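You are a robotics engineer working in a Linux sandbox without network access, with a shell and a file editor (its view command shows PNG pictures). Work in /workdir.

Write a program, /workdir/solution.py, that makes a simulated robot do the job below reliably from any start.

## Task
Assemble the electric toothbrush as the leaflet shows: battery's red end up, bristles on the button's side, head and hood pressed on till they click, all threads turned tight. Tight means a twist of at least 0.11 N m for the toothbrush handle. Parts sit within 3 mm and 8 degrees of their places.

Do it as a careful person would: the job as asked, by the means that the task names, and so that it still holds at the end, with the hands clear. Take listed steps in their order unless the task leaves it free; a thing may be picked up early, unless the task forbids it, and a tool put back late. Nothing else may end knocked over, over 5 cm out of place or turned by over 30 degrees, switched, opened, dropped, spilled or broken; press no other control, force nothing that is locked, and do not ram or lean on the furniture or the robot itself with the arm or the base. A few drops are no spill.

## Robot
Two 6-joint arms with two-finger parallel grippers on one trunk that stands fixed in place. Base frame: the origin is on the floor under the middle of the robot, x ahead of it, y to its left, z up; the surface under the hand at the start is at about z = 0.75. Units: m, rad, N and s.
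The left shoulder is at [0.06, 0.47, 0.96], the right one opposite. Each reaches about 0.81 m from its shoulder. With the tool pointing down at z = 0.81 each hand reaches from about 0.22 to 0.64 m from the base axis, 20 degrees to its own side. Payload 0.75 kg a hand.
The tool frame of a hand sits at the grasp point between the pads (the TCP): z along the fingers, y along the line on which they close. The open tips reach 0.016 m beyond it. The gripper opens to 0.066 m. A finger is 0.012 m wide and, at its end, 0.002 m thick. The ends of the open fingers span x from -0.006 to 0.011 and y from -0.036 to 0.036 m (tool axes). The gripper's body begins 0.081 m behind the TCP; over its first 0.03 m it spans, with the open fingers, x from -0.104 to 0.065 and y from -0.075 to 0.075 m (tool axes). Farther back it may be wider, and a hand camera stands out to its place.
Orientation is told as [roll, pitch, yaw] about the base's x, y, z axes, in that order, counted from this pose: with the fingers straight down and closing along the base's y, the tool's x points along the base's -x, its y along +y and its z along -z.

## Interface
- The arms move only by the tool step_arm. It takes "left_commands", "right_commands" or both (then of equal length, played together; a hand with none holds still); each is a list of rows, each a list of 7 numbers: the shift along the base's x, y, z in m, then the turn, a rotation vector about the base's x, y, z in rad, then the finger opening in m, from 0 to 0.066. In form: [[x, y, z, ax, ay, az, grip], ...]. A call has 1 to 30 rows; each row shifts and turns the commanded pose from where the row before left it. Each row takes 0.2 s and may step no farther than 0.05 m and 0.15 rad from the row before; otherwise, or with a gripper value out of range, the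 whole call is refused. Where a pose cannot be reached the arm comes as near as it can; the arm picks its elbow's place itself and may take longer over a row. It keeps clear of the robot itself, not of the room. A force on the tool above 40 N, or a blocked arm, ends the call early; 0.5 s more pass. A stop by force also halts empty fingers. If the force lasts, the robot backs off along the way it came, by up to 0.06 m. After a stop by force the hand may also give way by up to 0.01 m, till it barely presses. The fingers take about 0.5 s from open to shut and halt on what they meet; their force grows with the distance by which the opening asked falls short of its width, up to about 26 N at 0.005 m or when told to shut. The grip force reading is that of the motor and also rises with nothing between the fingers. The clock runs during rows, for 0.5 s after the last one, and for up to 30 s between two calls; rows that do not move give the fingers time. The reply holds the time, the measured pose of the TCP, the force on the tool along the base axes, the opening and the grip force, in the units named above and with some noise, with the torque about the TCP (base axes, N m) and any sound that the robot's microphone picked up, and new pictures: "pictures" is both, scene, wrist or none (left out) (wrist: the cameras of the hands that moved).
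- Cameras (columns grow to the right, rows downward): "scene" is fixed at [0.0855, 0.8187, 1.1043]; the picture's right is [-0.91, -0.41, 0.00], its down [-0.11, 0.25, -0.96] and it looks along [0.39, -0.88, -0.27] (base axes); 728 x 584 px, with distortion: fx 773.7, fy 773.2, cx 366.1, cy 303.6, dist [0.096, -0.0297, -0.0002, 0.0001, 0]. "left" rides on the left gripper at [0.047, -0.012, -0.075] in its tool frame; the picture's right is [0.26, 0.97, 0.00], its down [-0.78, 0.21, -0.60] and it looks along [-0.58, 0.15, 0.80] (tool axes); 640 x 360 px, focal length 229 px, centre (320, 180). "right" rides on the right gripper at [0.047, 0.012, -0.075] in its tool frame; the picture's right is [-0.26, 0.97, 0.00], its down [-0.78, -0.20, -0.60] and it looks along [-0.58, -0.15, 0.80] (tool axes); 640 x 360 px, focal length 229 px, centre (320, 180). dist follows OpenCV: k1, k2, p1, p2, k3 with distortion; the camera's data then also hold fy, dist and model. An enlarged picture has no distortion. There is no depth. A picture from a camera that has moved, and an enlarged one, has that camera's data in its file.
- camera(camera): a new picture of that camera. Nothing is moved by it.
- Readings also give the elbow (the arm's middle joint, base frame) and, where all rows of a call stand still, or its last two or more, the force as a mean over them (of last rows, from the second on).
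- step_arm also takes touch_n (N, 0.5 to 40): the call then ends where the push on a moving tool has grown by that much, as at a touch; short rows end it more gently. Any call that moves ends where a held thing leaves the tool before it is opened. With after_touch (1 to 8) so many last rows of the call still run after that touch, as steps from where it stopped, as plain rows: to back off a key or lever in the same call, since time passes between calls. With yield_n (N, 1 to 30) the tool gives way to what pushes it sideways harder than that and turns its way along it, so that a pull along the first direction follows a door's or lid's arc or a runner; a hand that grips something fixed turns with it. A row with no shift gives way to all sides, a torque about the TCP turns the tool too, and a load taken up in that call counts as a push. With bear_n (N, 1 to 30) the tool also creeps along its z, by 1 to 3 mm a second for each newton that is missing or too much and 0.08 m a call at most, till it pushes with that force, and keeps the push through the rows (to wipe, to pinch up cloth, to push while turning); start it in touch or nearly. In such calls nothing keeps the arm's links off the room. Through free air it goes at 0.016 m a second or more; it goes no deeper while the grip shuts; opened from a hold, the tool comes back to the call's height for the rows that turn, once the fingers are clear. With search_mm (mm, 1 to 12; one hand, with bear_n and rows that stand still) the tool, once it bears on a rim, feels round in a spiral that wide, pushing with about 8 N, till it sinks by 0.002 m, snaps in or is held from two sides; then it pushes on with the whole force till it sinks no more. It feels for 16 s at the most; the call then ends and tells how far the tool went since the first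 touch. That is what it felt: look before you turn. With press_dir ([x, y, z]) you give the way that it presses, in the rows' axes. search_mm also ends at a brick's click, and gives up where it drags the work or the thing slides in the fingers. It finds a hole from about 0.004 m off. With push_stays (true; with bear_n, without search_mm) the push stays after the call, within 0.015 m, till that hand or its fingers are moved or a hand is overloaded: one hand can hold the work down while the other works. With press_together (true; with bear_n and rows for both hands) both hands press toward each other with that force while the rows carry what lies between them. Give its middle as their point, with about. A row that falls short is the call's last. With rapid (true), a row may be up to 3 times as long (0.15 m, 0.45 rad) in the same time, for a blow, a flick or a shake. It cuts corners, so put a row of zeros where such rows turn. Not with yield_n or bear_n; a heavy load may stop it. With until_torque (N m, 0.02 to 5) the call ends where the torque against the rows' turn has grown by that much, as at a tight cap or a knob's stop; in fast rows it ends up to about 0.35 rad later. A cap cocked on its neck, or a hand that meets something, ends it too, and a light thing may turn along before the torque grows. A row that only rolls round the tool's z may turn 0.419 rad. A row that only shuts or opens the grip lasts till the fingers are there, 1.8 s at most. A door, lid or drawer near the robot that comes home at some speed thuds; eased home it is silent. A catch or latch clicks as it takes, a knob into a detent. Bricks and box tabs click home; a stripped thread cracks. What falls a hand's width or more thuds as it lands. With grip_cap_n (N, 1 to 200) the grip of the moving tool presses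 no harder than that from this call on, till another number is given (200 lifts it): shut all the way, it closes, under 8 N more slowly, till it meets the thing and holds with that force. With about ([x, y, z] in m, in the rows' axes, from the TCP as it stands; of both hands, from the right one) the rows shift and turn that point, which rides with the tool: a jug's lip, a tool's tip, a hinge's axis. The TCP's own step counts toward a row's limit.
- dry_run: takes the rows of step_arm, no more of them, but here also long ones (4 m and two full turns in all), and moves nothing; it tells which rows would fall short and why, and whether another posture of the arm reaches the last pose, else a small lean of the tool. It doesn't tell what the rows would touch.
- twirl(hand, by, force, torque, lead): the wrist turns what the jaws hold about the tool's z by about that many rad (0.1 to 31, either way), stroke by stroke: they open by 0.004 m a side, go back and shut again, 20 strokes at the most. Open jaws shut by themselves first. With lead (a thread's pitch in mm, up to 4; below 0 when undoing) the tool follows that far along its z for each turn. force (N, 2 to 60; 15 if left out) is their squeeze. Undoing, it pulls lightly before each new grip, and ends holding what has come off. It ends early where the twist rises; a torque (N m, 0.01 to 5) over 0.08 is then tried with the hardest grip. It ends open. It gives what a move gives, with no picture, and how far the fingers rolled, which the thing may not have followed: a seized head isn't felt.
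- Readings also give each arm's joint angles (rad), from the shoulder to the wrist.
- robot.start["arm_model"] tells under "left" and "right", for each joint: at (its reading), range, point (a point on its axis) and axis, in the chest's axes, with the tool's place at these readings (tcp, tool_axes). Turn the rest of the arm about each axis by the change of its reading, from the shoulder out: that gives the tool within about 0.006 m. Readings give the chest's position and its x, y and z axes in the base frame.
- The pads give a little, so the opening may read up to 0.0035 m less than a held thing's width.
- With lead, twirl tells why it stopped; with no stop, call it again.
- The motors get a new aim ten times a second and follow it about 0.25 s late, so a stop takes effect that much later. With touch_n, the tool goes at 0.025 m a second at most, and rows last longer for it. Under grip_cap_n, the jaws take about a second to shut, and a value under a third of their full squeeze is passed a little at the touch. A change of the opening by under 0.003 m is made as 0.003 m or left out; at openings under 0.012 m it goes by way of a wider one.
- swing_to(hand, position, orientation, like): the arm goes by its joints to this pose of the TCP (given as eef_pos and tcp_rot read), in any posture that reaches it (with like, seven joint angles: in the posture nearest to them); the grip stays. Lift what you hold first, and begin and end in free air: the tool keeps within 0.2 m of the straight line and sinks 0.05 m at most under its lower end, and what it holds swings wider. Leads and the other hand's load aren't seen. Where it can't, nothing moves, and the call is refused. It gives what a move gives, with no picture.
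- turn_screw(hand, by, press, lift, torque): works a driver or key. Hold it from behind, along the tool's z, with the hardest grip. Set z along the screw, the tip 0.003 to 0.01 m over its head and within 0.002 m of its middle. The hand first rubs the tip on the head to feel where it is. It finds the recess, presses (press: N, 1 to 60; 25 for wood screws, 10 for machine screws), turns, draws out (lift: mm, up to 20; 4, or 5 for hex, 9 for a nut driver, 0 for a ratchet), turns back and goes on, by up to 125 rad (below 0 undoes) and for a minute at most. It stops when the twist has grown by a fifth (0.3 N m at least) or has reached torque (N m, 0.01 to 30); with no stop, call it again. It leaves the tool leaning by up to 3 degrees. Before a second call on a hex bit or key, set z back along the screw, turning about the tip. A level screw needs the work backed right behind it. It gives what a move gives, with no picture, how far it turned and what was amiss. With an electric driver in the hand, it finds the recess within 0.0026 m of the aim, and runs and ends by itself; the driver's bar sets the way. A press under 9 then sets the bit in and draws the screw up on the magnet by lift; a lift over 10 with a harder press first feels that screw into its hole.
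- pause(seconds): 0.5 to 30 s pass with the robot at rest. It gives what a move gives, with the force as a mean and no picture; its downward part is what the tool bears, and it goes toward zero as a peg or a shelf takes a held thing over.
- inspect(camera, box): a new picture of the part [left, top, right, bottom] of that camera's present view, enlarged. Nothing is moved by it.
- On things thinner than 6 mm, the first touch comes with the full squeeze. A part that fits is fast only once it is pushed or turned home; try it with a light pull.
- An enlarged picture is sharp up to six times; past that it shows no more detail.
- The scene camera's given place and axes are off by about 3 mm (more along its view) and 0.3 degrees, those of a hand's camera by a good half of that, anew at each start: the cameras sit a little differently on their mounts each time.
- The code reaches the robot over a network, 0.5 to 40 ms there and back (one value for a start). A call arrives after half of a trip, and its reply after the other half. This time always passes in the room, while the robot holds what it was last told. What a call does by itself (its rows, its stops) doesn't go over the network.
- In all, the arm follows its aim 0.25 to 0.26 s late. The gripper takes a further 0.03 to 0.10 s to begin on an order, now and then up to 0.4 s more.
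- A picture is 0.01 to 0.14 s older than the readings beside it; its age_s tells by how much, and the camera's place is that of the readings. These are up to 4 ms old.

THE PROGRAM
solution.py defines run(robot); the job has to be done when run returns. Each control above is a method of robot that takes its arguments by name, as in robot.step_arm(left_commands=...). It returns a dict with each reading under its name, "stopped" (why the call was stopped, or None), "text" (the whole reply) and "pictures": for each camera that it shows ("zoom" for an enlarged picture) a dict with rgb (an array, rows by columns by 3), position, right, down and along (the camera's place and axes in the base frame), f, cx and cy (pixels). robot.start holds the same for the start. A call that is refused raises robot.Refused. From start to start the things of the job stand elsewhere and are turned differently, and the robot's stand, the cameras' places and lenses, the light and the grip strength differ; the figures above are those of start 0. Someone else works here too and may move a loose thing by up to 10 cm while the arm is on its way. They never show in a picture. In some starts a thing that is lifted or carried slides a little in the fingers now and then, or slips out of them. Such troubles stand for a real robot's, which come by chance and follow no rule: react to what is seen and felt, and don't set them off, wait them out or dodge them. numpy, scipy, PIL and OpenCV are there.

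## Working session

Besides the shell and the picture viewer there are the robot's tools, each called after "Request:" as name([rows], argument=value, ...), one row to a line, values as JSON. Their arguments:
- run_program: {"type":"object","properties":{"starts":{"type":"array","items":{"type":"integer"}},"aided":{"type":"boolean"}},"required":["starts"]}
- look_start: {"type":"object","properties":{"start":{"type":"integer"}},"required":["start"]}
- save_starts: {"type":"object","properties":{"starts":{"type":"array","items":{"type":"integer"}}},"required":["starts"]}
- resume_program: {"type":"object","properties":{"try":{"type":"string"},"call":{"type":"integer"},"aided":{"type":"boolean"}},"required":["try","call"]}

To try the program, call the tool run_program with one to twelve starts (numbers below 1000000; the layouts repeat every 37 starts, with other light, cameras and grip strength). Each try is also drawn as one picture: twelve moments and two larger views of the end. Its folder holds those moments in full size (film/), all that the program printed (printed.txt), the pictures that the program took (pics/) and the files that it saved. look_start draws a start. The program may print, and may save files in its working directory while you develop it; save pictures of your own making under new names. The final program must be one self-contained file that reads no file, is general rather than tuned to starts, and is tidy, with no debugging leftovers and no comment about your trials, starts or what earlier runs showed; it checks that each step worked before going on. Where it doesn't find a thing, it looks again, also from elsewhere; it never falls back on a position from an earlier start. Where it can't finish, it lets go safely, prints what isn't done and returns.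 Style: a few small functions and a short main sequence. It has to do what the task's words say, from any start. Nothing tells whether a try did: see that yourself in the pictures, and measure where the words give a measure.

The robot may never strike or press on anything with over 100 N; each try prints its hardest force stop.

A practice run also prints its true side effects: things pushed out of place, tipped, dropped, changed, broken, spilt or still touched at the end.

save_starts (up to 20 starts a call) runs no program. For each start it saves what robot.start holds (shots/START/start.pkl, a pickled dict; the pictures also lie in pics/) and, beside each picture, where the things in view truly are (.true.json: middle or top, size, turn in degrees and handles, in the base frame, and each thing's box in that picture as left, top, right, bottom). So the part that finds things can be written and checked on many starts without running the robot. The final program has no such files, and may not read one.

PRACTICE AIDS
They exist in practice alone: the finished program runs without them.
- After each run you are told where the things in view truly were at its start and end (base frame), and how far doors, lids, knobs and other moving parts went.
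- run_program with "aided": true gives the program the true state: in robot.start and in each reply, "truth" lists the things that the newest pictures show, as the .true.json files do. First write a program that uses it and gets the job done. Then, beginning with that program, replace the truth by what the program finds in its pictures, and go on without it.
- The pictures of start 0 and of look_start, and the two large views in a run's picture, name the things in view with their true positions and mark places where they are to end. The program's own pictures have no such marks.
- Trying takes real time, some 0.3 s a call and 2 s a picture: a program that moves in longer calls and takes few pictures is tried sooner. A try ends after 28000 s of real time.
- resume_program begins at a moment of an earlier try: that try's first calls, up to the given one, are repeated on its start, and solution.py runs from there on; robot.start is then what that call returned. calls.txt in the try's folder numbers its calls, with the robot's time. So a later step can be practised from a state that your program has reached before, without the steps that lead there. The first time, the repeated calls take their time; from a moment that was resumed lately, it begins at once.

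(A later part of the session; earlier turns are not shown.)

View /workdir/tmp/a.png

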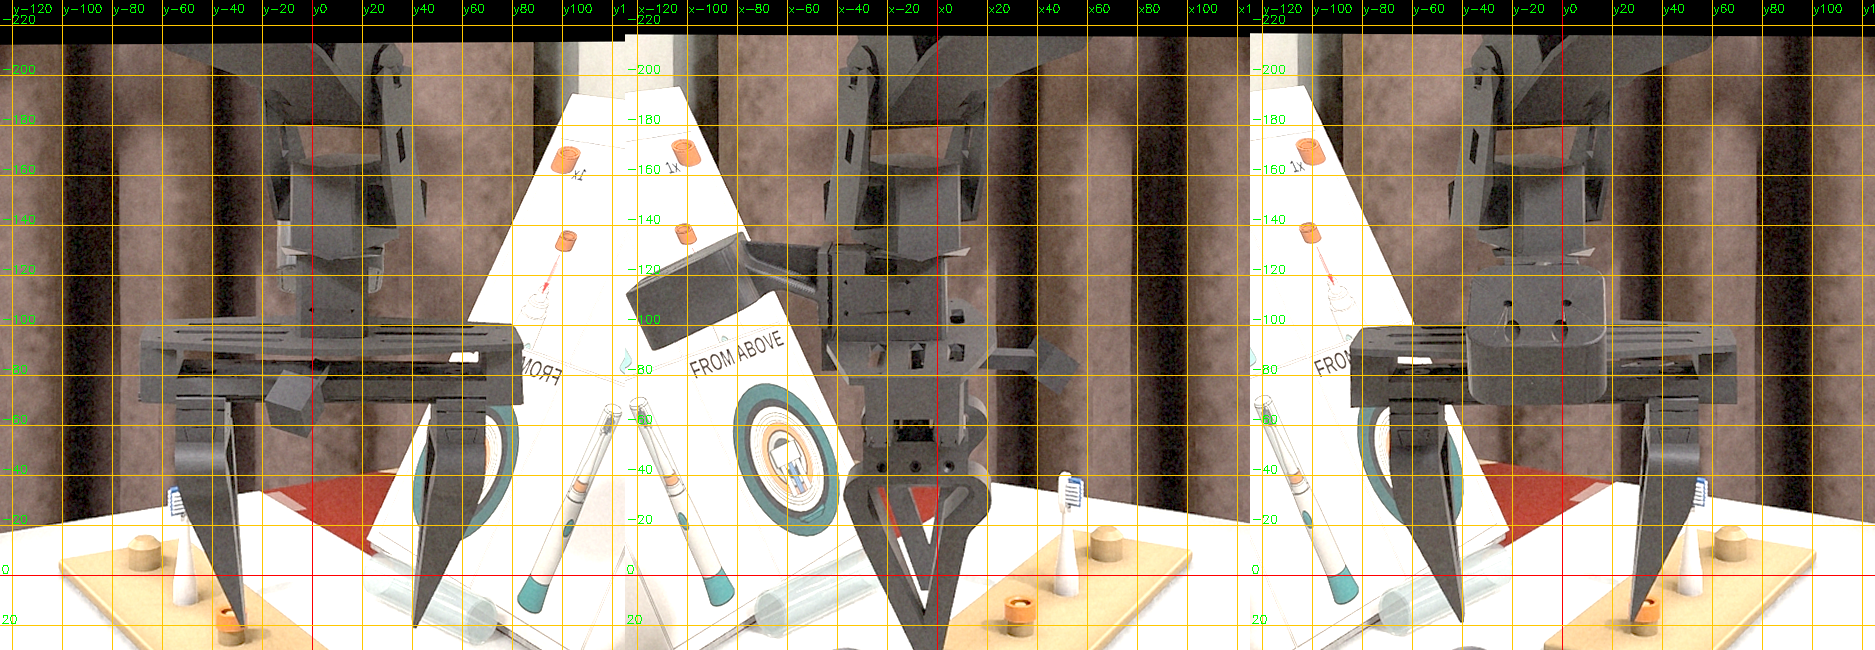

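View /workdir/tmp/b.png

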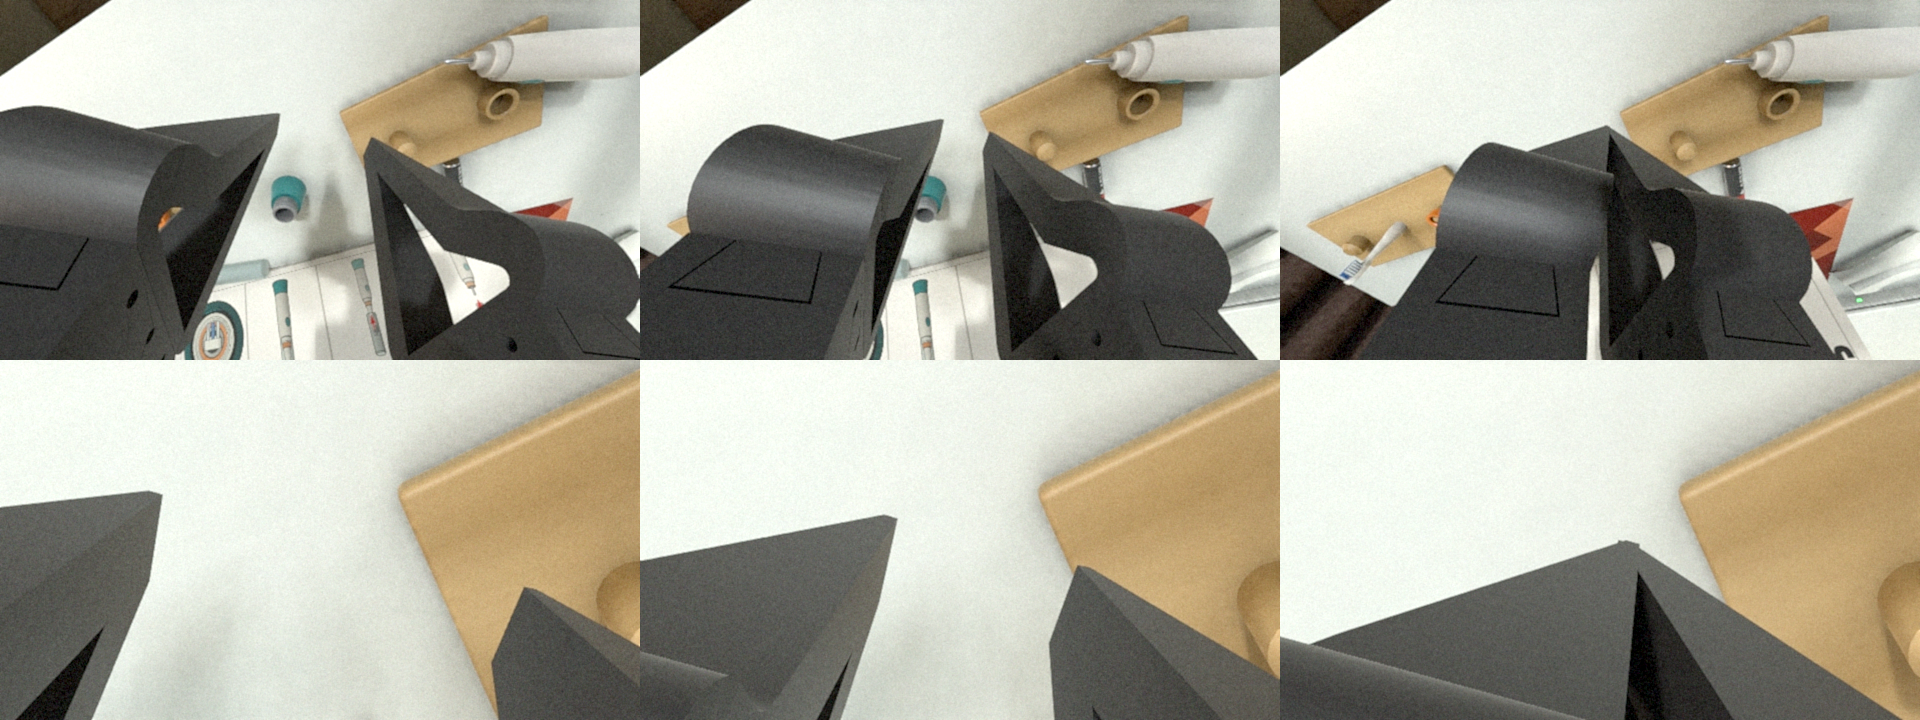

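```bash
cd /workdir; ls; ls src dev runs; wc -l src/*.py dev/*.py; cat src/a_geom.py src/b_shapes.py
```

```text
dev
pics
runs
shots
solution.py
src
start0
tmp
dev:
dbg.py
e1.py
e2.py
e3.py
e4.py
m2.py
m3.py
m4.py
m5.py
meas.py
t.py
x.sh

runs:
002_start1
004_start1
005_start0
006_start2
006_start3
006_start7
007_start3
007_start4
007_start7
008_start0

src:
a_geom.py
b_shapes.py
c_vision.py
d_kin.py
   90 src/a_geom.py
  122 src/b_shapes.py
  125 src/c_vision.py
   60 src/d_kin.py
   76 dev/dbg.py
   49 dev/e1.py
   15 dev/e2.py
   35 dev/e3.py
   44 dev/e4.py
   31 dev/m2.py
   35 dev/m3.py
   18 dev/m4.py
   15 dev/m5.py
   93 dev/meas.py
   15 dev/t.py
  823 total
import cv2
import numpy as np
from scipy.spatial.transform import Rotation

MM = 1e-3
DEG = np.pi / 180
X, Y, Z = np.eye(3)
DESK = 0.75
RNG = np.random.default_rng(0)


# ---------------------------------------------------------------- geometry

def norm(v):
    return np.linalg.norm(v, axis=-1)


def unit(v):
    v = np.asarray(v, float)
    return v / (norm(v)[..., None] + 1e-12)


def turn(rotvec):
    return Rotation.from_rotvec(rotvec).as_matrix()


def rotvec(R):
    return Rotation.from_matrix(R).as_rotvec()


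def wrap(a):
    return (a + np.pi) % (2 * np.pi) - np.pi


def heading(a):
    return np.stack([np.cos(a), np.sin(a), 0 * a], -1)


def bearing(v):
    return np.arctan2(v[..., 1], v[..., 0])


def angle(a, b):
    return np.arccos(np.clip((unit(a) * unit(b)).sum(-1), -1, 1))


def arc(a, b):
    """The shortest rotation that takes direction a to direction b."""
    return turn(unit(np.cross(a, b)) * angle(a, b))


def pose(p=(0, 0, 0), R=np.eye(3)):
    p, R = np.asarray(p, float), np.asarray(R, float)
    T = np.zeros(np.broadcast_shapes(p.shape[:-1], R.shape[:-2]) + (4, 4))
    T[..., :3, :3], T[..., :3, 3], T[..., 3, 3] = R, p, 1
    return T


def along(p, axis):
    """Poses at p whose z is the given axis."""
    z = unit(axis)
    x = unit(np.cross(np.where(np.abs(z[..., 2:]) > 0.9, Y, Z), z))
    return pose(p, np.stack([x, np.cross(z, x), z], -1))


def inv(T):
    return np.linalg.inv(T)


def place(T, points):
    return np.asarray(points) @ np.swapaxes(T[..., :3, :3], -1, -2) + (
        T[..., :3, 3] if np.ndim(points) == 1 else T[..., None, :3, 3])


def spot(T, height=0.0):
    """The point of a pose's z axis at that height."""
    return T[..., :3, 3] + height * T[..., :3, 2]


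def nudge(T, step, about):
    """T shifted by step[:3] and turned by step[3:] about a point."""
    R = turn(step[..., 3:])
    return pose(about + step[..., :3] - R @ about, R) @ T


def offset(A, B, about):
    """The step for which nudge(B, step, about) is A."""
    D = A @ inv(B)
    return np.r_[place(D, about) - about, rotvec(D[:3, :3])]


# ------------------------------------------------------- shapes of the things

class Lathe:
    """A turned solid round z: profile and drawn rims as (height, radius) in mm."""

    def __init__(self, profile, rims, at=(0, 0, 0)):
        self.profile, self.rims, self.at = (np.array(a, float).reshape(-1, k) * MM
                                            for a, k in ((profile, 2), (rims, 2), (at, 3)))

    def outline(self, eye, gap):
        eye = eye - self.at
        rho, phi = norm(eye[:, :2]), bearing(eye)
        parts = []
        for (z0, r0), (z1, r1) in zip(self.profile[:-1], self.profile[1:]):
            if z1 - z0 < 2.5 * MM:
                continue
            k = (r0 + (r1 - r0) / (z1 - z0) * (eye[:, 2] - z0)) / (rho + 1e-9)
            n = int((z1 - z0) / gap) + 1
            t = ((np.arange(n) + 0.5) / n)[:, None]
            for side in (1, -1):
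                out = heading(phi + side * np.arccos(np.clip(k, -1, 1)))[:, None]
                run = out * (r1 - r0) + Z * (z1 - z0)
                parts.append((out * r0 + Z * z0 + t * run, unit(run) + 0 * t,
                              np.repeat(np.abs(k)[:, None] < 1, n, 1)))
        for z, r in self.rims:
            n = max(8, int(2 * np.pi * r / gap))
            out = heading(phi[:, None] + (np.arange(n) + 0.5) * 2 * np.pi / n)
            parts.append((out * r + Z * z, np.cross(Z, out), np.ones(out.shape[:2], bool)))
        points, tangents, seen = (np.concatenate(a, 1) for a in zip(*parts))
        return points + self.at, tangents, seen

    def hides(self, points, eye):
        p, d = points - self.at, eye[:, None] - points
        hidden = np.zeros(p.shape[:2], bool)
        for z, r in self.profile:
            t = (z - p[..., 2]) / (d[..., 2] + 1e-12)
            miss = np.hypot(p[..., 0] + t * d[..., 0], p[..., 1] + t * d[..., 1])
            hidden |= (t > 1e-5) & (t < 1) & (miss < r - 0.1 * MM)
        t = -(p[..., :2] * d[..., :2]).sum(-1) / ((d[..., :2] ** 2).sum(-1) + 1e-12)
        q = p + np.clip(t, 0, 1)[..., None] * d
        wall = np.interp(q[..., 2], *self.profile.T, left=0, right=0)
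        return hidden | (t > 1e-4) & (norm(q[..., :2]) < 0.97 * wall)


class Lines:
    """Straight edges (from, to, normals of the faces that meet there), in mm."""

    def __init__(self, edges):
        self.edges = [(np.array(a) * MM, np.array(b) * MM, np.array(n, float)) for a, b, n in edges]

    def outline(self, eye, gap):
        parts = []
        for a, b, normals in self.edges:
            n = int(norm(b - a) / gap) + 1
            points = a + ((np.arange(n) + 0.5) / n)[:, None] * (b - a) + 0 * eye[:, None]
            seen = ((eye - a) @ normals.T > 0).any(1)
            parts.append((points, 0 * points + unit(b - a), np.repeat(seen[:, None], n, 1)))
        return tuple(np.concatenate(a, 1) for a in zip(*parts))

    def hides(self, points, eye):
        return np.zeros(points.shape[:2], bool)


class Shape:
    def __init__(self, pieces, height, radius, gap):
        self.pieces, self.height, self.radius, self.gap = pieces, height * MM, radius * MM, gap * MM

    def outline(self, T, eye, coarse=1):
        """Edge points, their tangents and which are seen, for each of the poses T."""
        eye = ((eye - T[:, :3, 3])[:, None] @ T[:, :3, :3])[:, 0]
        parts = [p.outline(eye, self.gap * coarse) for p in self.pieces]
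        points, tangents, seen = (np.concatenate(a, 1) for a in zip(*parts))
        for piece in self.pieces:
            seen &= ~piece.hides(points, eye)
        return place(T, points), tangents @ np.swapaxes(T[:, :3, :3], 1, 2), seen


def slab(a, b):
    corners = [(a, b), (-a, b), (-a, -b), (a, -b)]
    edges = []
    for p, q in zip(corners, corners[1:] + corners[:1]):
        out = unit([p[0] + q[0], p[1] + q[1], 0])
        edges += [((*p, 7), (*q, 7), [-out]), ((*p, 0.5), (*q, 0.5), [out])]
    return Lines(edges)


def peg(x, radius, top, chamfer):
    profile = [(8, radius), (top - chamfer, radius), (top, radius - chamfer)]
    return Lathe(profile, profile, (x, 0, 0))


def on_leaflet(x, up):
    return x, -94.3 + up * np.sin(30 * DEG), 2.7 + up * np.cos(30 * DEG)


def leaflet_lines():
    rows = [((-w, up), (w, up)) for w, up in ((210, 0), (200, 7), (200, 139), (200, 270.5), (210, 301.5))]
    columns = [((x, 7), (x, 270.5)) for x in (-200.5, -100.5, 0, 100.5, 200.5)]
    sides = [((x, 0), (x, 301.5)) for x in (-210, 210)]
    return Lines([(on_leaflet(*a), on_leaflet(*b), [(0, -0.87, 0.5)]) for a, b in rows + columns + sides])


SHAPES = {
    "leaflet": Shape([leaflet_lines()], 265, 210, 8),
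    "battery board": Shape([slab(70, 40), peg(35, 7.2, 34, 3),
                            Lathe([(8, 10.1), (19.5, 10.1)], [(8, 10.1), (19.5, 10.1), (19.5, 7.6)], (-35, 0, 0))],
                           34, 70, 2.5),
    "head board": Shape([slab(95, 40), peg(60, 9.6, 24, 4), Lathe([(8, 7), (16, 7)], [(8, 7)], (-60, 0, 0))],
                        24, 95, 2.5),
    "foot": Shape([Lathe([(0.7, 17.45), (24, 13.85), (24, 10.45), (35.1, 10.45), (36, 9.6)],
                         [(0.7, 17.45), (24, 13.85), (24, 10.45), (36, 9.6), (36, 8.3)])], 36, 17.5, 1.2),
    "battery": Shape([Lathe([(0.5, 7.1), (48, 7.1), (48.5, 6.5), (48.5, 2.75), (50, 2.75)],
                            [(0.5, 7.1), (37, 7.1), (48, 7.1), (50, 2.75)])], 50, 7.1, 1),
    "handle": Shape([Lathe([(0, 13.85), (25, 13.9), (50, 13.55), (75, 12.05), (75, 9.85), (82, 9.85), (83, 8.9),
                            (83, 5), (89, 5), (90, 4), (90, 1.55), (107, 1.55)],
                           [(0, 13.85), (75, 12.05), (75, 9.85), (82, 9.85), (83, 5), (89, 5)])], 108, 14, 1.4),
    "ring": Shape([Lathe([(0, 8.25), (7.8, 8.25)], [(0, 8.25), (7.8, 8.25), (7.8, 6.1)])], 8, 8.3, 0.7),
    "head": Shape([Lathe([(0, 6.65), (9.5, 6.35), (30.5, 3.3), (43, 2.6)], [(0, 6.65)])], 64, 6.7, 0.8),
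    "hood": Shape([Lathe([(0, 12), (82.4, 12), (84, 10.5)], [(0, 12), (82.4, 12), (84, 10.5)])], 84, 12, 1.4),
}
```

```bash
cd /workdir; cat src/c_vision.py src/d_kin.py; cat dev/x.sh
```

```text
# ------------------------------------------------------------------- vision

class View:
    """One picture with its camera, and the edges that it shows."""

    def __init__(self, picture):
        self.rgb, self.f = picture["rgb"], picture["f"]
        self.centre = np.array([picture["cx"], picture["cy"]]) - 0.5
        if "dist" in picture:
            K = np.array([[self.f, 0, self.centre[0]], [0, self.f, self.centre[1]], [0, 0, 1]])
            self.rgb = cv2.undistort(self.rgb, K, np.array(picture["dist"], float))
        u, _, v = np.linalg.svd(np.array([picture[k] for k in ("right", "down", "along")]).T)
        self.T = pose(picture["position"], u @ v)
        self.size = np.array(self.rgb.shape[1::-1])
        self.free = np.ones(self.rgb.shape[:2], np.uint8)
        light = self.rgb.astype(np.float32)
        light = np.sqrt(light / max(np.percentile(light, 90), 30) + 0.03)
        r, g, b = np.moveaxis(light, 2, 0)
        self.tone = cv2.GaussianBlur(np.dstack([(r + g + b) / 3, 1.3 * (r - g), g - b]), (0, 0), 0.8)
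        slope = np.abs(np.diff(cv2.blur(self.tone, (1, 5)), axis=1))
        self.grain = max(float(np.median(norm(slope))) * 2.5, 0.002)
        self.maps = {}

    def project(self, points):
        q = (points - self.T[:3, 3]) @ self.T[:3, :3]
        return self.f * q[..., :2] / np.maximum(q[..., 2:], 1e-3) + self.centre

    def ray(self, uv):
        q = (np.asarray(uv, float) - self.centre) / self.f
        return np.concatenate([q, np.ones(q.shape[:-1] + (1,))], -1) @ self.T[:3, :3].T

    def on_level(self, uv, z):
        d = self.ray(uv)
        return self.T[:3, 3] + d * ((z - self.T[2, 3]) / np.minimum(d[..., 2], -1e-3))[..., None]

    def scale(self, point):
        """Pixels per metre at that point."""
        return self.f / max((point - self.T[:3, 3]) @ self.T[:3, 2], 0.02)

    def pixels(self, uv):
        """Column, row and whether the picture shows that place."""
        u, v = np.moveaxis(np.clip(np.rint(uv), 0, self.size - 1).astype(int), -1, 0)
        return u, v, ((uv > 3) & (uv < self.size - 4)).all(-1) & (self.free[v, u] > 0)

    def edge_maps(self, slack):
        """For 12 directions, how clear an edge lies within slack pixels."""
        if slack not in self.maps:
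            tone = cv2.GaussianBlur(self.tone, (0, 0), 0.8)
            gx, gy = cv2.Sobel(tone, -1, 1, 0, scale=1 / 8), cv2.Sobel(tone, -1, 0, 1, scale=1 / 8)
            xx, xy, yy = (gx * gx).sum(2), (gx * gy).sum(2), (gy * gy).sum(2)
            maps = []
            for c, s, _ in heading(np.arange(12) * np.pi / 12).astype(np.float32):
                square = np.maximum(xx * c * c + 2 * xy * c * s + yy * s * s, 0)
                across, lengthwise = np.sqrt(square), np.sqrt(np.maximum(xx + yy - square, 0))
                m = np.maximum(across - 1.5 * lengthwise - 0.3 * self.grain, 0) / (across + self.grain)
                m = cv2.dilate(cv2.blur(m, (3, 3)), np.ones((slack + 1 | 1,) * 2, np.uint8))
                maps.append(cv2.GaussianBlur(m, (0, 0), slack / 2.5))
            self.maps[slack] = np.array(maps)
        return self.maps[slack]

    def nearest_edges(self, uv, normal, reach):
        """Distance along each normal to the likeliest edge, and how clear that is."""
        s = np.arange(-np.ceil(reach) - 1, np.ceil(reach) + 1.1, 0.5)
        profile = 0
        for side in (-3, -1.5, 0, 1.5, 3):
            at = uv[:, None] + normal[:, None] * (s[:, None]) + (side * normal[:, ::-1] * (1, -1))[:, None]
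            profile = profile + cv2.remap(self.tone, at.astype(np.float32), None, cv2.INTER_CUBIC,
                                          borderMode=cv2.BORDER_REPLICATE) / 5
        slope, s = norm(profile[:, 2:] - profile[:, :-2]), s[2:-2]
        before, here, after = slope[:, :-2], slope[:, 1:-1], slope[:, 2:]
        clear = np.maximum(here - 0.6 * self.grain, 0) / (here + self.grain)
        clear *= (here >= before) & (here > after)
        k = np.arange(len(uv)), (clear * np.exp(-1.5 * (s / reach) ** 2)).argmax(1)
        fine = 0.25 * (before[k] - after[k]) / np.minimum(before[k] - 2 * here[k] + after[k], -1e-9)
        return s[k[1]] + np.clip(fine, -0.5, 0.5), clear[k]


def trace(view, shape, poses, coarse=1):
    """Outline of each pose in a view: points, pixels, pixel normals, which count."""
    points, tangents, seen = shape.outline(poses, view.T[:3, 3], coarse)
    uv = view.project(points)
    normal = unit(view.project(points + 1e-4 * tangents) - uv)[..., ::-1] * (1, -1)
    return points, uv, normal, seen & view.pixels(uv)[2]


def rate(views, shape, poses, slack):
    """A rough edge score for many poses at once."""
    scores = []
    for batch in np.array_split(poses, len(poses) // 1500 + 1):
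        total = count = 0
        for view in views:
            _, uv, normal, seen = trace(view, shape, batch, 3)
            u, v, _ = view.pixels(uv)
            direction = np.rint(bearing(normal) * 12 / np.pi).astype(int) % 12
            total = total + (view.edge_maps(slack)[direction, v, u] * seen).sum(1)
            count = count + seen.sum(1) + 0.1 * seen.shape[1]
        scores.append(total / count)
    return np.concatenate(scores)


def edge_terms(view, shape, T, about, reach):
    """Normal equations for a step of T that lays its outline on the edges, and the support."""
    points, uv, normal, seen = (a[0] for a in trace(view, shape, T[None]))
    if seen.sum() < 5:
        return np.zeros((6, 6)), np.zeros(6), 0.0, 0.1 * len(seen)
    points, uv, normal = points[seen], uv[seen], normal[seen]
    miss, clear = view.nearest_edges(uv, normal, reach)
    weight = clear * np.clip(1 - (miss / reach) ** 2, 0, 1) ** 2
    depth = (points - view.T[:3, 3]) @ view.T[:3, 2]
    push = np.c_[normal * view.f, -((uv - view.centre) * normal).sum(1)] @ view.T[:3, :3].T
    push /= depth[:, None]
    J = np.c_[push, np.cross(points - about, push)]
    A = J.T * weight / reach ** 2
    return A @ J, A @ miss, weight.sum(), seen.sum() + 0.1 * len(seen)


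def refine(views, shape, T, prior, about, reaches):
    """Fit T to the edges; prior gives a pose's step from what is expected, and its stiffness."""
    for reach in reaches:
        H, g, total, count = (sum(a) for a in zip(*(edge_terms(v, shape, T, about, reach) for v in views)))
        off, stiffness = prior(T)
        T = nudge(T, np.linalg.solve(H + stiffness, g - stiffness @ off), about)
    return T, total / count


# --------------------------------------------------------------- kinematics

TOOL_DOWN = np.diag([-1.0, 1.0, -1.0])
WRIST_TO_TOOL = np.array([[0.0, 0, 1], [0, 1, 0], [-1, 0, 0]])
UPPER_ARM, FOREARM, HAND = np.hypot(0.0595, 0.3), 0.3, 0.1997
ELBOW_BEND = np.arctan2(0.0595, 0.3)
LOW = np.array([-3.05, -1.81, 0.035, -3.05, -1.83, -3.05])
HIGH = np.array([3.05, 1.22, 3.1, 3.05, 2.19, 3.05])


def spin(axis, angles):
    angles = np.asarray(angles, float)
    return turn(angles.reshape(-1, 1) * axis).reshape(angles.shape + (3, 3))


class Chain:
    """The joints of one arm; the left arm mirrors the right."""

    def __init__(self, shoulder, mirror):
        self.shoulder, self.mirror = np.array(shoulder), mirror

    def frames(self, q):
        """The joints' axes and points, and the tool's pose."""
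        q = np.asarray(q, float)
        waist = spin(Z, self.mirror * q[..., 0])
        lean = q[..., 1] + ELBOW_BEND
        elbow = self.shoulder + UPPER_ARM * (waist @ spin(Y, lean))[..., 2]
        forearm = waist @ spin(Y, q[..., 1] + q[..., 2] - np.pi / 2)
        wrist = elbow + FOREARM * forearm[..., 0]
        rolled = forearm @ spin(X, self.mirror * q[..., 3])
        hand = rolled @ spin(Y, q[..., 4]) @ spin(X, self.mirror * q[..., 5])
        axes = [self.mirror * waist[..., 2], waist[..., 1], waist[..., 1],
                self.mirror * forearm[..., 0], rolled[..., 1], self.mirror * hand[..., 0]]
        points = [self.shoulder + 0 * elbow, self.shoulder + 0 * elbow, elbow, wrist, wrist, wrist]
        return np.stack(axes, -2), np.stack(points, -2), pose(wrist + HAND * hand[..., 0], hand @ WRIST_TO_TOOL)

    def tool(self, q):
        return self.frames(q)[2]

    def jacobian(self, q):
        axes, points, T = self.frames(q)
        return np.swapaxes(np.concatenate([np.cross(axes, T[..., None, :3, 3] - points), axes], -1), -1, -2)

    def solve(self, T, bend):
        """Joint angles for tool poses, with the wrist bent to that sign; NaN where out of reach."""
        d = spot(T, -HAND) - self.shoulder
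        waist, far = bearing(d), norm(d)
        with np.errstate(invalid="ignore"):
            lift = np.arccos((UPPER_ARM ** 2 + far ** 2 - FOREARM ** 2) / (2 * UPPER_ARM * far))
            inner = np.arccos((UPPER_ARM ** 2 + FOREARM ** 2 - far ** 2) / (2 * UPPER_ARM * FOREARM))
        shoulder = np.arccos(d[..., 2] / far) - lift - ELBOW_BEND
        elbow = np.pi - inner + ELBOW_BEND
        forearm = spin(Z, waist) @ spin(Y, np.nan_to_num(shoulder + elbow - np.pi / 2))
        M = np.swapaxes(forearm, -1, -2) @ T[..., :3, :3] @ WRIST_TO_TOOL.T
        pitch = bend * np.arccos(np.clip(M[..., 0, 0], -1, 1))
        roll = np.arctan2(bend * M[..., 1, 0], -bend * M[..., 2, 0])
        twist = np.arctan2(bend * M[..., 0, 1], bend * M[..., 0, 2])
        return np.stack([self.mirror * waist, shoulder, elbow, self.mirror * roll, pitch, self.mirror * twist], -1)

#!/bin/bash
# run a dev script on top of the library
cd /workdir; cat src/[a-y]_*.py dev/dbg.py "$1" > tmp/_x.py; shift; python3 tmp/_x.py "$@"
```

```bash
cd /workdir; cat dev/dbg.py dev/e4.py
```

```text
import pickle, glob, json, sys
np.set_printoptions(precision=3, suppress=True, linewidth=200)
def bright(rgb): return np.clip((rgb[:,:,::-1]/max(np.percentile(rgb,98),20))**.75*255,0,255).astype('uint8').copy()
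def overlay(view,items,zoom=1,im=None):
    im=bright(view.rgb) if im is None else im
    if zoom!=1: im=cv2.resize(im,None,fx=zoom,fy=zoom,interpolation=cv2.INTER_CUBIC)
    for shape,T in items:
        _,uv,n,seen=(a[0] for a in trace(view,shape,T[None]))
        if seen.sum()==0: continue
        miss,clear=view.nearest_edges(uv[seen],n[seen],2.5)
        for p,m,c in zip(uv[seen],miss,clear):
            cv2.circle(im,tuple(np.round(((p+.5)*zoom-.5)*16).astype(int).tolist()),12,(0,255,0) if c>.25 and abs(m)<1.5 else (0,0,255),-1,cv2.LINE_AA,4)
    return im
def tile(ims,cols,path,size=None):
    if size: ims=[cv2.resize(i,None,fx=min(size[0]/i.shape[1],size[1]/i.shape[0]),fy=min(size[0]/i.shape[1],size[1]/i.shape[0]),interpolation=cv2.INTER_AREA) for i in ims]
    H=max(i.shape[0] for i in ims); W=max(i.shape[1] for i in ims)
    ims=[np.pad(i,((0,H-i.shape[0]),(0,W-i.shape[1]),(0,0))) for i in ims]; ims+=[ims[0]*0]*(-len(ims)%cols)
    cv2.imwrite(path,np.vstack([np.hstack(ims[i:i+cols]) for i in range(0,len(ims),cols)]))
def fitdims(make,dims,obs,free=None,reaches=(8,6,5,4,3,3,2,2,2),dp=2.):
    """obs: list of [views, T, sigma6]"""
    names=[k for k in dims if free is None or k in free]; nd=len(names); x0=np.array([dims[k] for k in names],float); x=x0.copy()
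    T0=[o[1].copy() for o in obs]; mk=lambda x: make(**{**dims,**dict(zip(names,x))})
    for w in reaches:
        N=nd+6*len(obs); H=np.zeros((N,N)); g=np.zeros(N); H[:nd,:nd]+=np.eye(nd)/dp**2; g[:nd]+=(x0-x)/dp**2
        S=mk(x); Sd=[mk(x+np.eye(nd)[i]*1e-3) for i in range(nd)]
        for j,(views,T,sig) in enumerate(obs):
            sl=slice(nd+6*j,nd+6*j+6); ab=spot(T0[j],S.height/2); K=np.diag(1/np.array(sig,float)**2); H[sl,sl]+=K; g[sl]-=K@offset(T,T0[j],ab)
            for v in views:
                P,uv,n,k=(a[0] for a in trace(v,S,T[None])); 
                if k.sum()<5: continue
                e,c=v.nearest_edges(uv[k],n[k],w); wt=c*np.clip(1-(e/w)**2,0,1)**2/(w/2)**2; J=np.zeros((k.sum(),N))
                for i in range(nd):
                    u2=trace(v,Sd[i],T[None])[1][0]
                    if len(u2)==len(uv): J[:,i]=((u2-uv)*n).sum(1)[k]/1e-3
                for i in range(6): J[:,nd+6*j+i]=((v.project(place(nudge(np.eye(4),np.eye(6)[i]*1e-6,ab),P))-uv)*n).sum(1)[k]/1e-6
                H+=J.T@(J*wt[:,None]); g+=J.T@(wt*e)
        d=np.linalg.solve(H,g); x=x+d[:nd]
        for j,o in enumerate(obs): o[1]=nudge(o[1],d[nd+6*j:][:6],spot(T0[j],S.height/2))
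    print({k:round(float(a),2) for k,a in zip(names,x)}); return mk(x)
def near(T0,about,sig):
    K=np.diag(1/np.array(sig,float)**2); return lambda T:(offset(T,T0,about),K)
def hunt(views,shape,T0,sig,n=6000,slack=6,top=12):
    ab=spot(T0,shape.height/2); C=nudge(T0,RNG.normal(size=(n,6))*sig,ab); s=rate(views,shape,C,slack)
    return max((refine(views,shape,C[i],near(T0,ab,sig),ab,(10,8,6,4,3,2,2)) for i in np.argsort(-s)[:top]),key=lambda r:r[1])
NAMES={'toothbrush leaflet':'leaflet','battery board':'battery board','brush head board':'head board','toothbrush foot':'foot','toothbrush battery':'battery','toothbrush handle':'handle','colour ring':'ring','brush head':'head','toothbrush hood':'hood'}
def truth(s):
    th={}
    for c in ('scene','left','right'):
        for t in json.load(open(f'shots/{s%37}/pics/000_{c}.true.json'))['things']: 
            if t['name'] in NAMES: th[NAMES[t['name']]]=t
    return th
def tpose(t): return pose([*t['centre'][:2],t['centre'][2]-t['size'][2]/2],turn(Z*t['yaw']*DEG))
class Group:
    def __init__(s,items): s.items=items; s.height=0
    def outline(s,T,eye,coarse=1): return tuple(np.concatenate(a,1) for a in zip(*[S.outline(T@P,eye,coarse) for S,P in s.items]))
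def darkmask(v):
    g=cv2.GaussianBlur(v.rgb.max(2),(0,0),2)<0.3*np.percentile(v.rgb,85)
    g=cv2.morphologyEx(g.astype('uint8'),cv2.MORPH_OPEN,np.ones((9,9))); v.free=1-cv2.dilate(g,np.ones((9,9)))
read=lambda r,h: pose(r[h+'_eef_pos'],Rotation.from_euler('xyz',r[h+'_tcp_rot']).as_matrix()@TOOL_DOWN)
def camfit(v,G,sig=np.r_[[.006]*3,[.04]*3],n=2500):
    c=v.T[:3,3].copy(); C=nudge(np.eye(4),RNG.normal(size=(n,6))*sig,c); s=rate([v],G,C,6)
    T,sc=max((refine([v],G,C[i],near(np.eye(4),c,sig*2),c,(8,6,5,4,3,2,2,2)) for i in np.argsort(-s)[:8]),key=lambda r:r[1])
    v.T=inv(T)@v.T; return sc
def bundle(views,things,reaches=(4,3,3,2.5,2,2,2,2)):
    ab=np.array([.42,.1,.78]); nv=len(views); N=6*(nv+len(things)); T0=[t[1].copy() for t in things]
    for w in reaches:
        H=np.eye(N)*1e2; g=np.zeros(N)
        for j,t in enumerate(things):
            b=slice(6*(nv+j),6*(nv+j)+6); p=t[1][:3,3]; A=np.eye(6); A[:3,3:]=np.cross(np.eye(3),p-ab).T
            K=np.diag(1/np.array([5e-4,5e-4,1e-4,3e-4,3e-4,.01])**2); H[b,b]+=A.T@K@A; g[b]-=A.T@K@offset(t[1],T0[j],p)
            for i,v in enumerate(views):
                a=slice(6*i,6*i+6); h,gg,_,_=edge_terms(v,t[0],t[1],ab,w); H[a,a]+=h;H[b,b]+=h;H[a,b]-=h;H[b,a]-=h;g[b]+=gg;g[a]-=gg
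        d=np.linalg.solve(H,g).reshape(-1,6)
        for i,v in enumerate(views): v.T=nudge(v.T,d[i],ab)
        for j,t in enumerate(things): t[1]=nudge(t[1],d[nv+j],ab)
    return np.linalg.inv(H)
import pickle
def run(robot):
    LOG=[]; PICS=[]; rng=np.random.default_rng(1)
    st={'r':robot.start}; foot=np.array([t for t in robot.start['truth'] if t['name']=='toothbrush foot'][0]['centre'])
    CH={h:Chain([.06,-.47*m,.96],m) for h,m in(('left',-1),('right',1))}
    read=lambda r,h: pose(r[h+'_eef_pos'],Rotation.from_euler('xyz',r[h+'_tcp_rot']).as_matrix()@TOOL_DOWN)
    cmd={h:CH[h].solve(read(robot.start,h),1) for h in CH}
    slim=lambda r:{k:v for k,v in r.items() if k not in('pictures','truth','text')}
    def note(tag,h,r):
        st['r']=r; LOG.append((tag,h,cmd[h].copy(),slim(r))); x=[l for l in r['text'].split('\n') if not l.startswith(('left_','right_','chest','time','left joints','right joints'))]
        if x: print(tag,x)
    def swing(h,q,tag='swing'):
        T=CH[h].tool(q)
        try: r=robot.swing_to(hand=h,position=T[:3,3].tolist(),orientation=Rotation.from_matrix(T[:3,:3]@TOOL_DOWN).as_euler('xyz').tolist(),like=np.insert(q,2,0).tolist())
        except robot.Refused as e: print('refused',tag,q.round(2),e); return
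        cmd[h]=q.copy(); note(tag,h,r)
    def go(h,q,grip=0.066,tag='',**k):
        a,b=CH[h].tool(cmd[h]),CH[h].tool(q); n=int(max(norm(a[:3,3]-b[:3,3])/.03,np.abs(q-cmd[h]).max()/.08,norm(rotvec(a[:3,:3].T@b[:3,:3]))/.1))+1
        Ts=CH[h].tool(np.linspace(cmd[h],q,n+1)); rows=[[*offset(B,A,A[:3,3]).tolist(),grip] for A,B in zip(Ts,Ts[1:])]
        r=robot.step_arm(**{h+'_commands':rows},**k); cmd[h]=q.copy(); note(tag,h,r)
    def pause(h,s): note('pause',h,robot.pause(seconds=s))
    def pic(c,box=None):
        r=robot.inspect(camera=c,box=box) if box else robot.camera(camera=c)
        PICS.append(dict(cam=c,pic=r['pictures']['zoom' if box else c],state=slim(st['r'])))
    def T(p,az,tilt,roll): return pose(p,turn(Z*az)@turn(-Y*tilt)@TOOL_DOWN@turn(Z*roll))
    swing('right',np.array([0.3,-0.2,1.6,0,1.5,0.3]))
    h='left'; C=CH[h]; sc=View(robot.start['pictures']['scene'])
    p=foot+[-0.07,0.06,0.09]; az=bearing(p-C.shoulder); va=bearing(p-sc.T[:3,3])
    for a in (va,va+np.pi/2,va+np.pi):
        swing(h,C.solve(T(p,a,0,0),1)); u,v=sc.project(p+[0,0,.08]); pic('scene',[int(u-170),int(max(0,v-150)),int(u+170),int(v+150)]); pic(h)
    q0=C.solve(T(p,az,0,0),1); swing(h,q0)
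    for g in (.04,.02,0.0):
        go(h,q0,g,'grip'); pause(h,1); pic(h); pic(h,[240,80,400,170])
    for k in [1]*6+[-1]*9+[1]*5:
        go(h,cmd[h]+k*np.array([.002,.007,-.007,.004,.005,.003]),0,tag='small'); pause(h,.5)
    for k in [1]*3: swing(h,cmd[h]+k*np.array([.002,.007,-.007,.004,.005,.003]),'swsmall')
    p=foot+[-0.07,0.0,0.0]; p[2]=.79
    swing(h,C.solve(T(p,az,0,0),1)); pic(h)
    for i in range(10):
        p=p-[0,0,.005]; go(h,C.solve(T(p,az,0,0),1),0,tag='press'); pause(h,.5)
    pic(h); p[2]=.9; go(h,C.solve(T(p,az,0,0),1),0,tag='up')
    for t,a,roll in [(1.4,0,0),(1.2,0,3.0),(1.0,.7,0),(0,0,0)]:
        G=T(p,az+a,t,roll); q=min((C.solve(G,b) for b in(1,-1)),key=lambda q:abs(q[3])); swing(h,q); pic(h)
    pickle.dump((LOG,PICS),open('log.pkl','wb'))
```

View /workdir/start0/pics/000_scene.png

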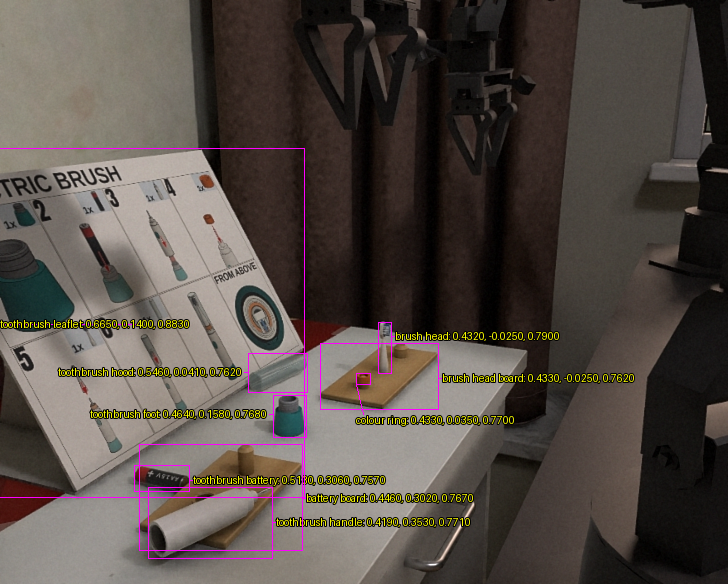

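View /workdir/start0/pics/000_left.png

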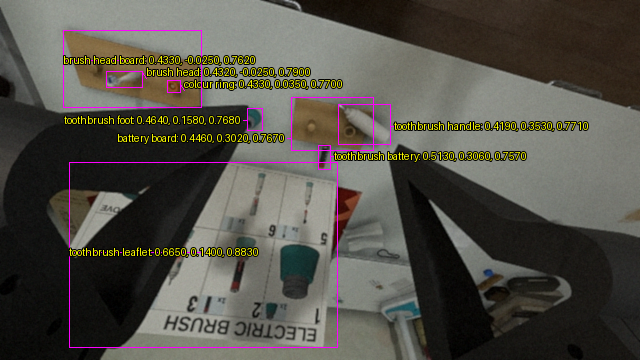

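```bash
cd /workdir; cat shots/0/pics/000_scene.true.json | head -c 3500; echo; cat runs/008_start0/printed.txt | tail -30; ls tmp | head -50
```

```text
{"time_s": 0.0, "things": [{"name": "toothbrush foot", "centre": [0.464, 0.158, 0.768], "size": [0.035, 0.035, 0.036], "yaw": -78.0, "tilt": 0, "foot_top_z": [0.75, 0.786], "box": [273, 395, 306, 437]}, {"name": "toothbrush battery", "centre": [0.513, 0.306, 0.757], "size": [0.014, 0.014, 0.05], "yaw": -89.0, "tilt": 90, "foot_top_z": [0.747, 0.767], "box": [134, 465, 189, 491]}, {"name": "colour ring", "centre": [0.433, 0.035, 0.77], "size": [0.017, 0.017, 0.008], "yaw": -90.0, "tilt": 0, "foot_top_z": [0.766, 0.774], "box": [356, 373, 370, 384]}, {"name": "toothbrush handle", "centre": [0.419, 0.353, 0.771], "size": [0.028, 0.028, 0.108], "yaw": 163.0, "tilt": 91, "foot_top_z": [0.754, 0.788], "box": [148, 487, 272, 558]}, {"name": "brush head", "centre": [0.432, -0.025, 0.79], "size": [0.013, 0.015, 0.064], "yaw": -90.0, "tilt": 0, "foot_top_z": [0.758, 0.822], "box": [378, 322, 391, 373]}, {"name": "toothbrush hood", "centre": [0.546, 0.041, 0.762], "size": [0.024, 0.024, 0.084], "yaw": 170.0, "tilt": 90, "foot_top_z": [0.746, 0.779], "box": [248, 353, 307, 392]}, {"name": "brush head board", "centre": [0.433, -0.025, 0.762], "size": [0.19, 0.08, 0.024], "yaw": -90.0, "tilt": 0, "foot_top_z": [0.75, 0.774], "box": [320, 343, 438, 409]}, {"name": "battery board", "centre": [0.446, 0.302, 0.767], "size": [0.14, 0.08, 0.034], "yaw": -87.0, "tilt": 0, "foot_top_z": [0.75, 0.784], "box": [139, 444, 302, 550]}, {"name": "toothbrush leaflet", "centre": [0.665, 0.14, 0.883], "size": [0.42, 0.193, 0.265], "yaw": -90.0, "tilt": 0, "foot_top_z": [0.75, 1.016], "box": [-19, 148, 304, 497]}]}
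press ['stops so far: 1, the hardest at 44 N', 'stopped in row 1 (left hand): the force on the tool passed its limit at 44 N (the readings are from after the stop); the commanded pose is now the measured one']
pause ['stops so far: 1, the hardest at 44 N']
press ['stops so far: 1, the hardest at 44 N']
pause ['stops so far: 1, the hardest at 44 N']
press ['stops so far: 1, the hardest at 44 N']
pause ['stops so far: 1, the hardest at 44 N']
up ['stops so far: 1, the hardest at 44 N']
swing ['stops so far: 1, the hardest at 44 N']
swing ['stops so far: 1, the hardest at 44 N']
swing ['stops so far: 1, the hardest at 44 N']
swing ['stops so far: 1, the hardest at 44 N']
_m5.py
_x.py
a.png
b.png
cal3.pkl
cal4.pkl
cal7.pkl
m0.png
m18.png
m27.png
m36.png
m9.png
mont.py
o3
o4
o7
```

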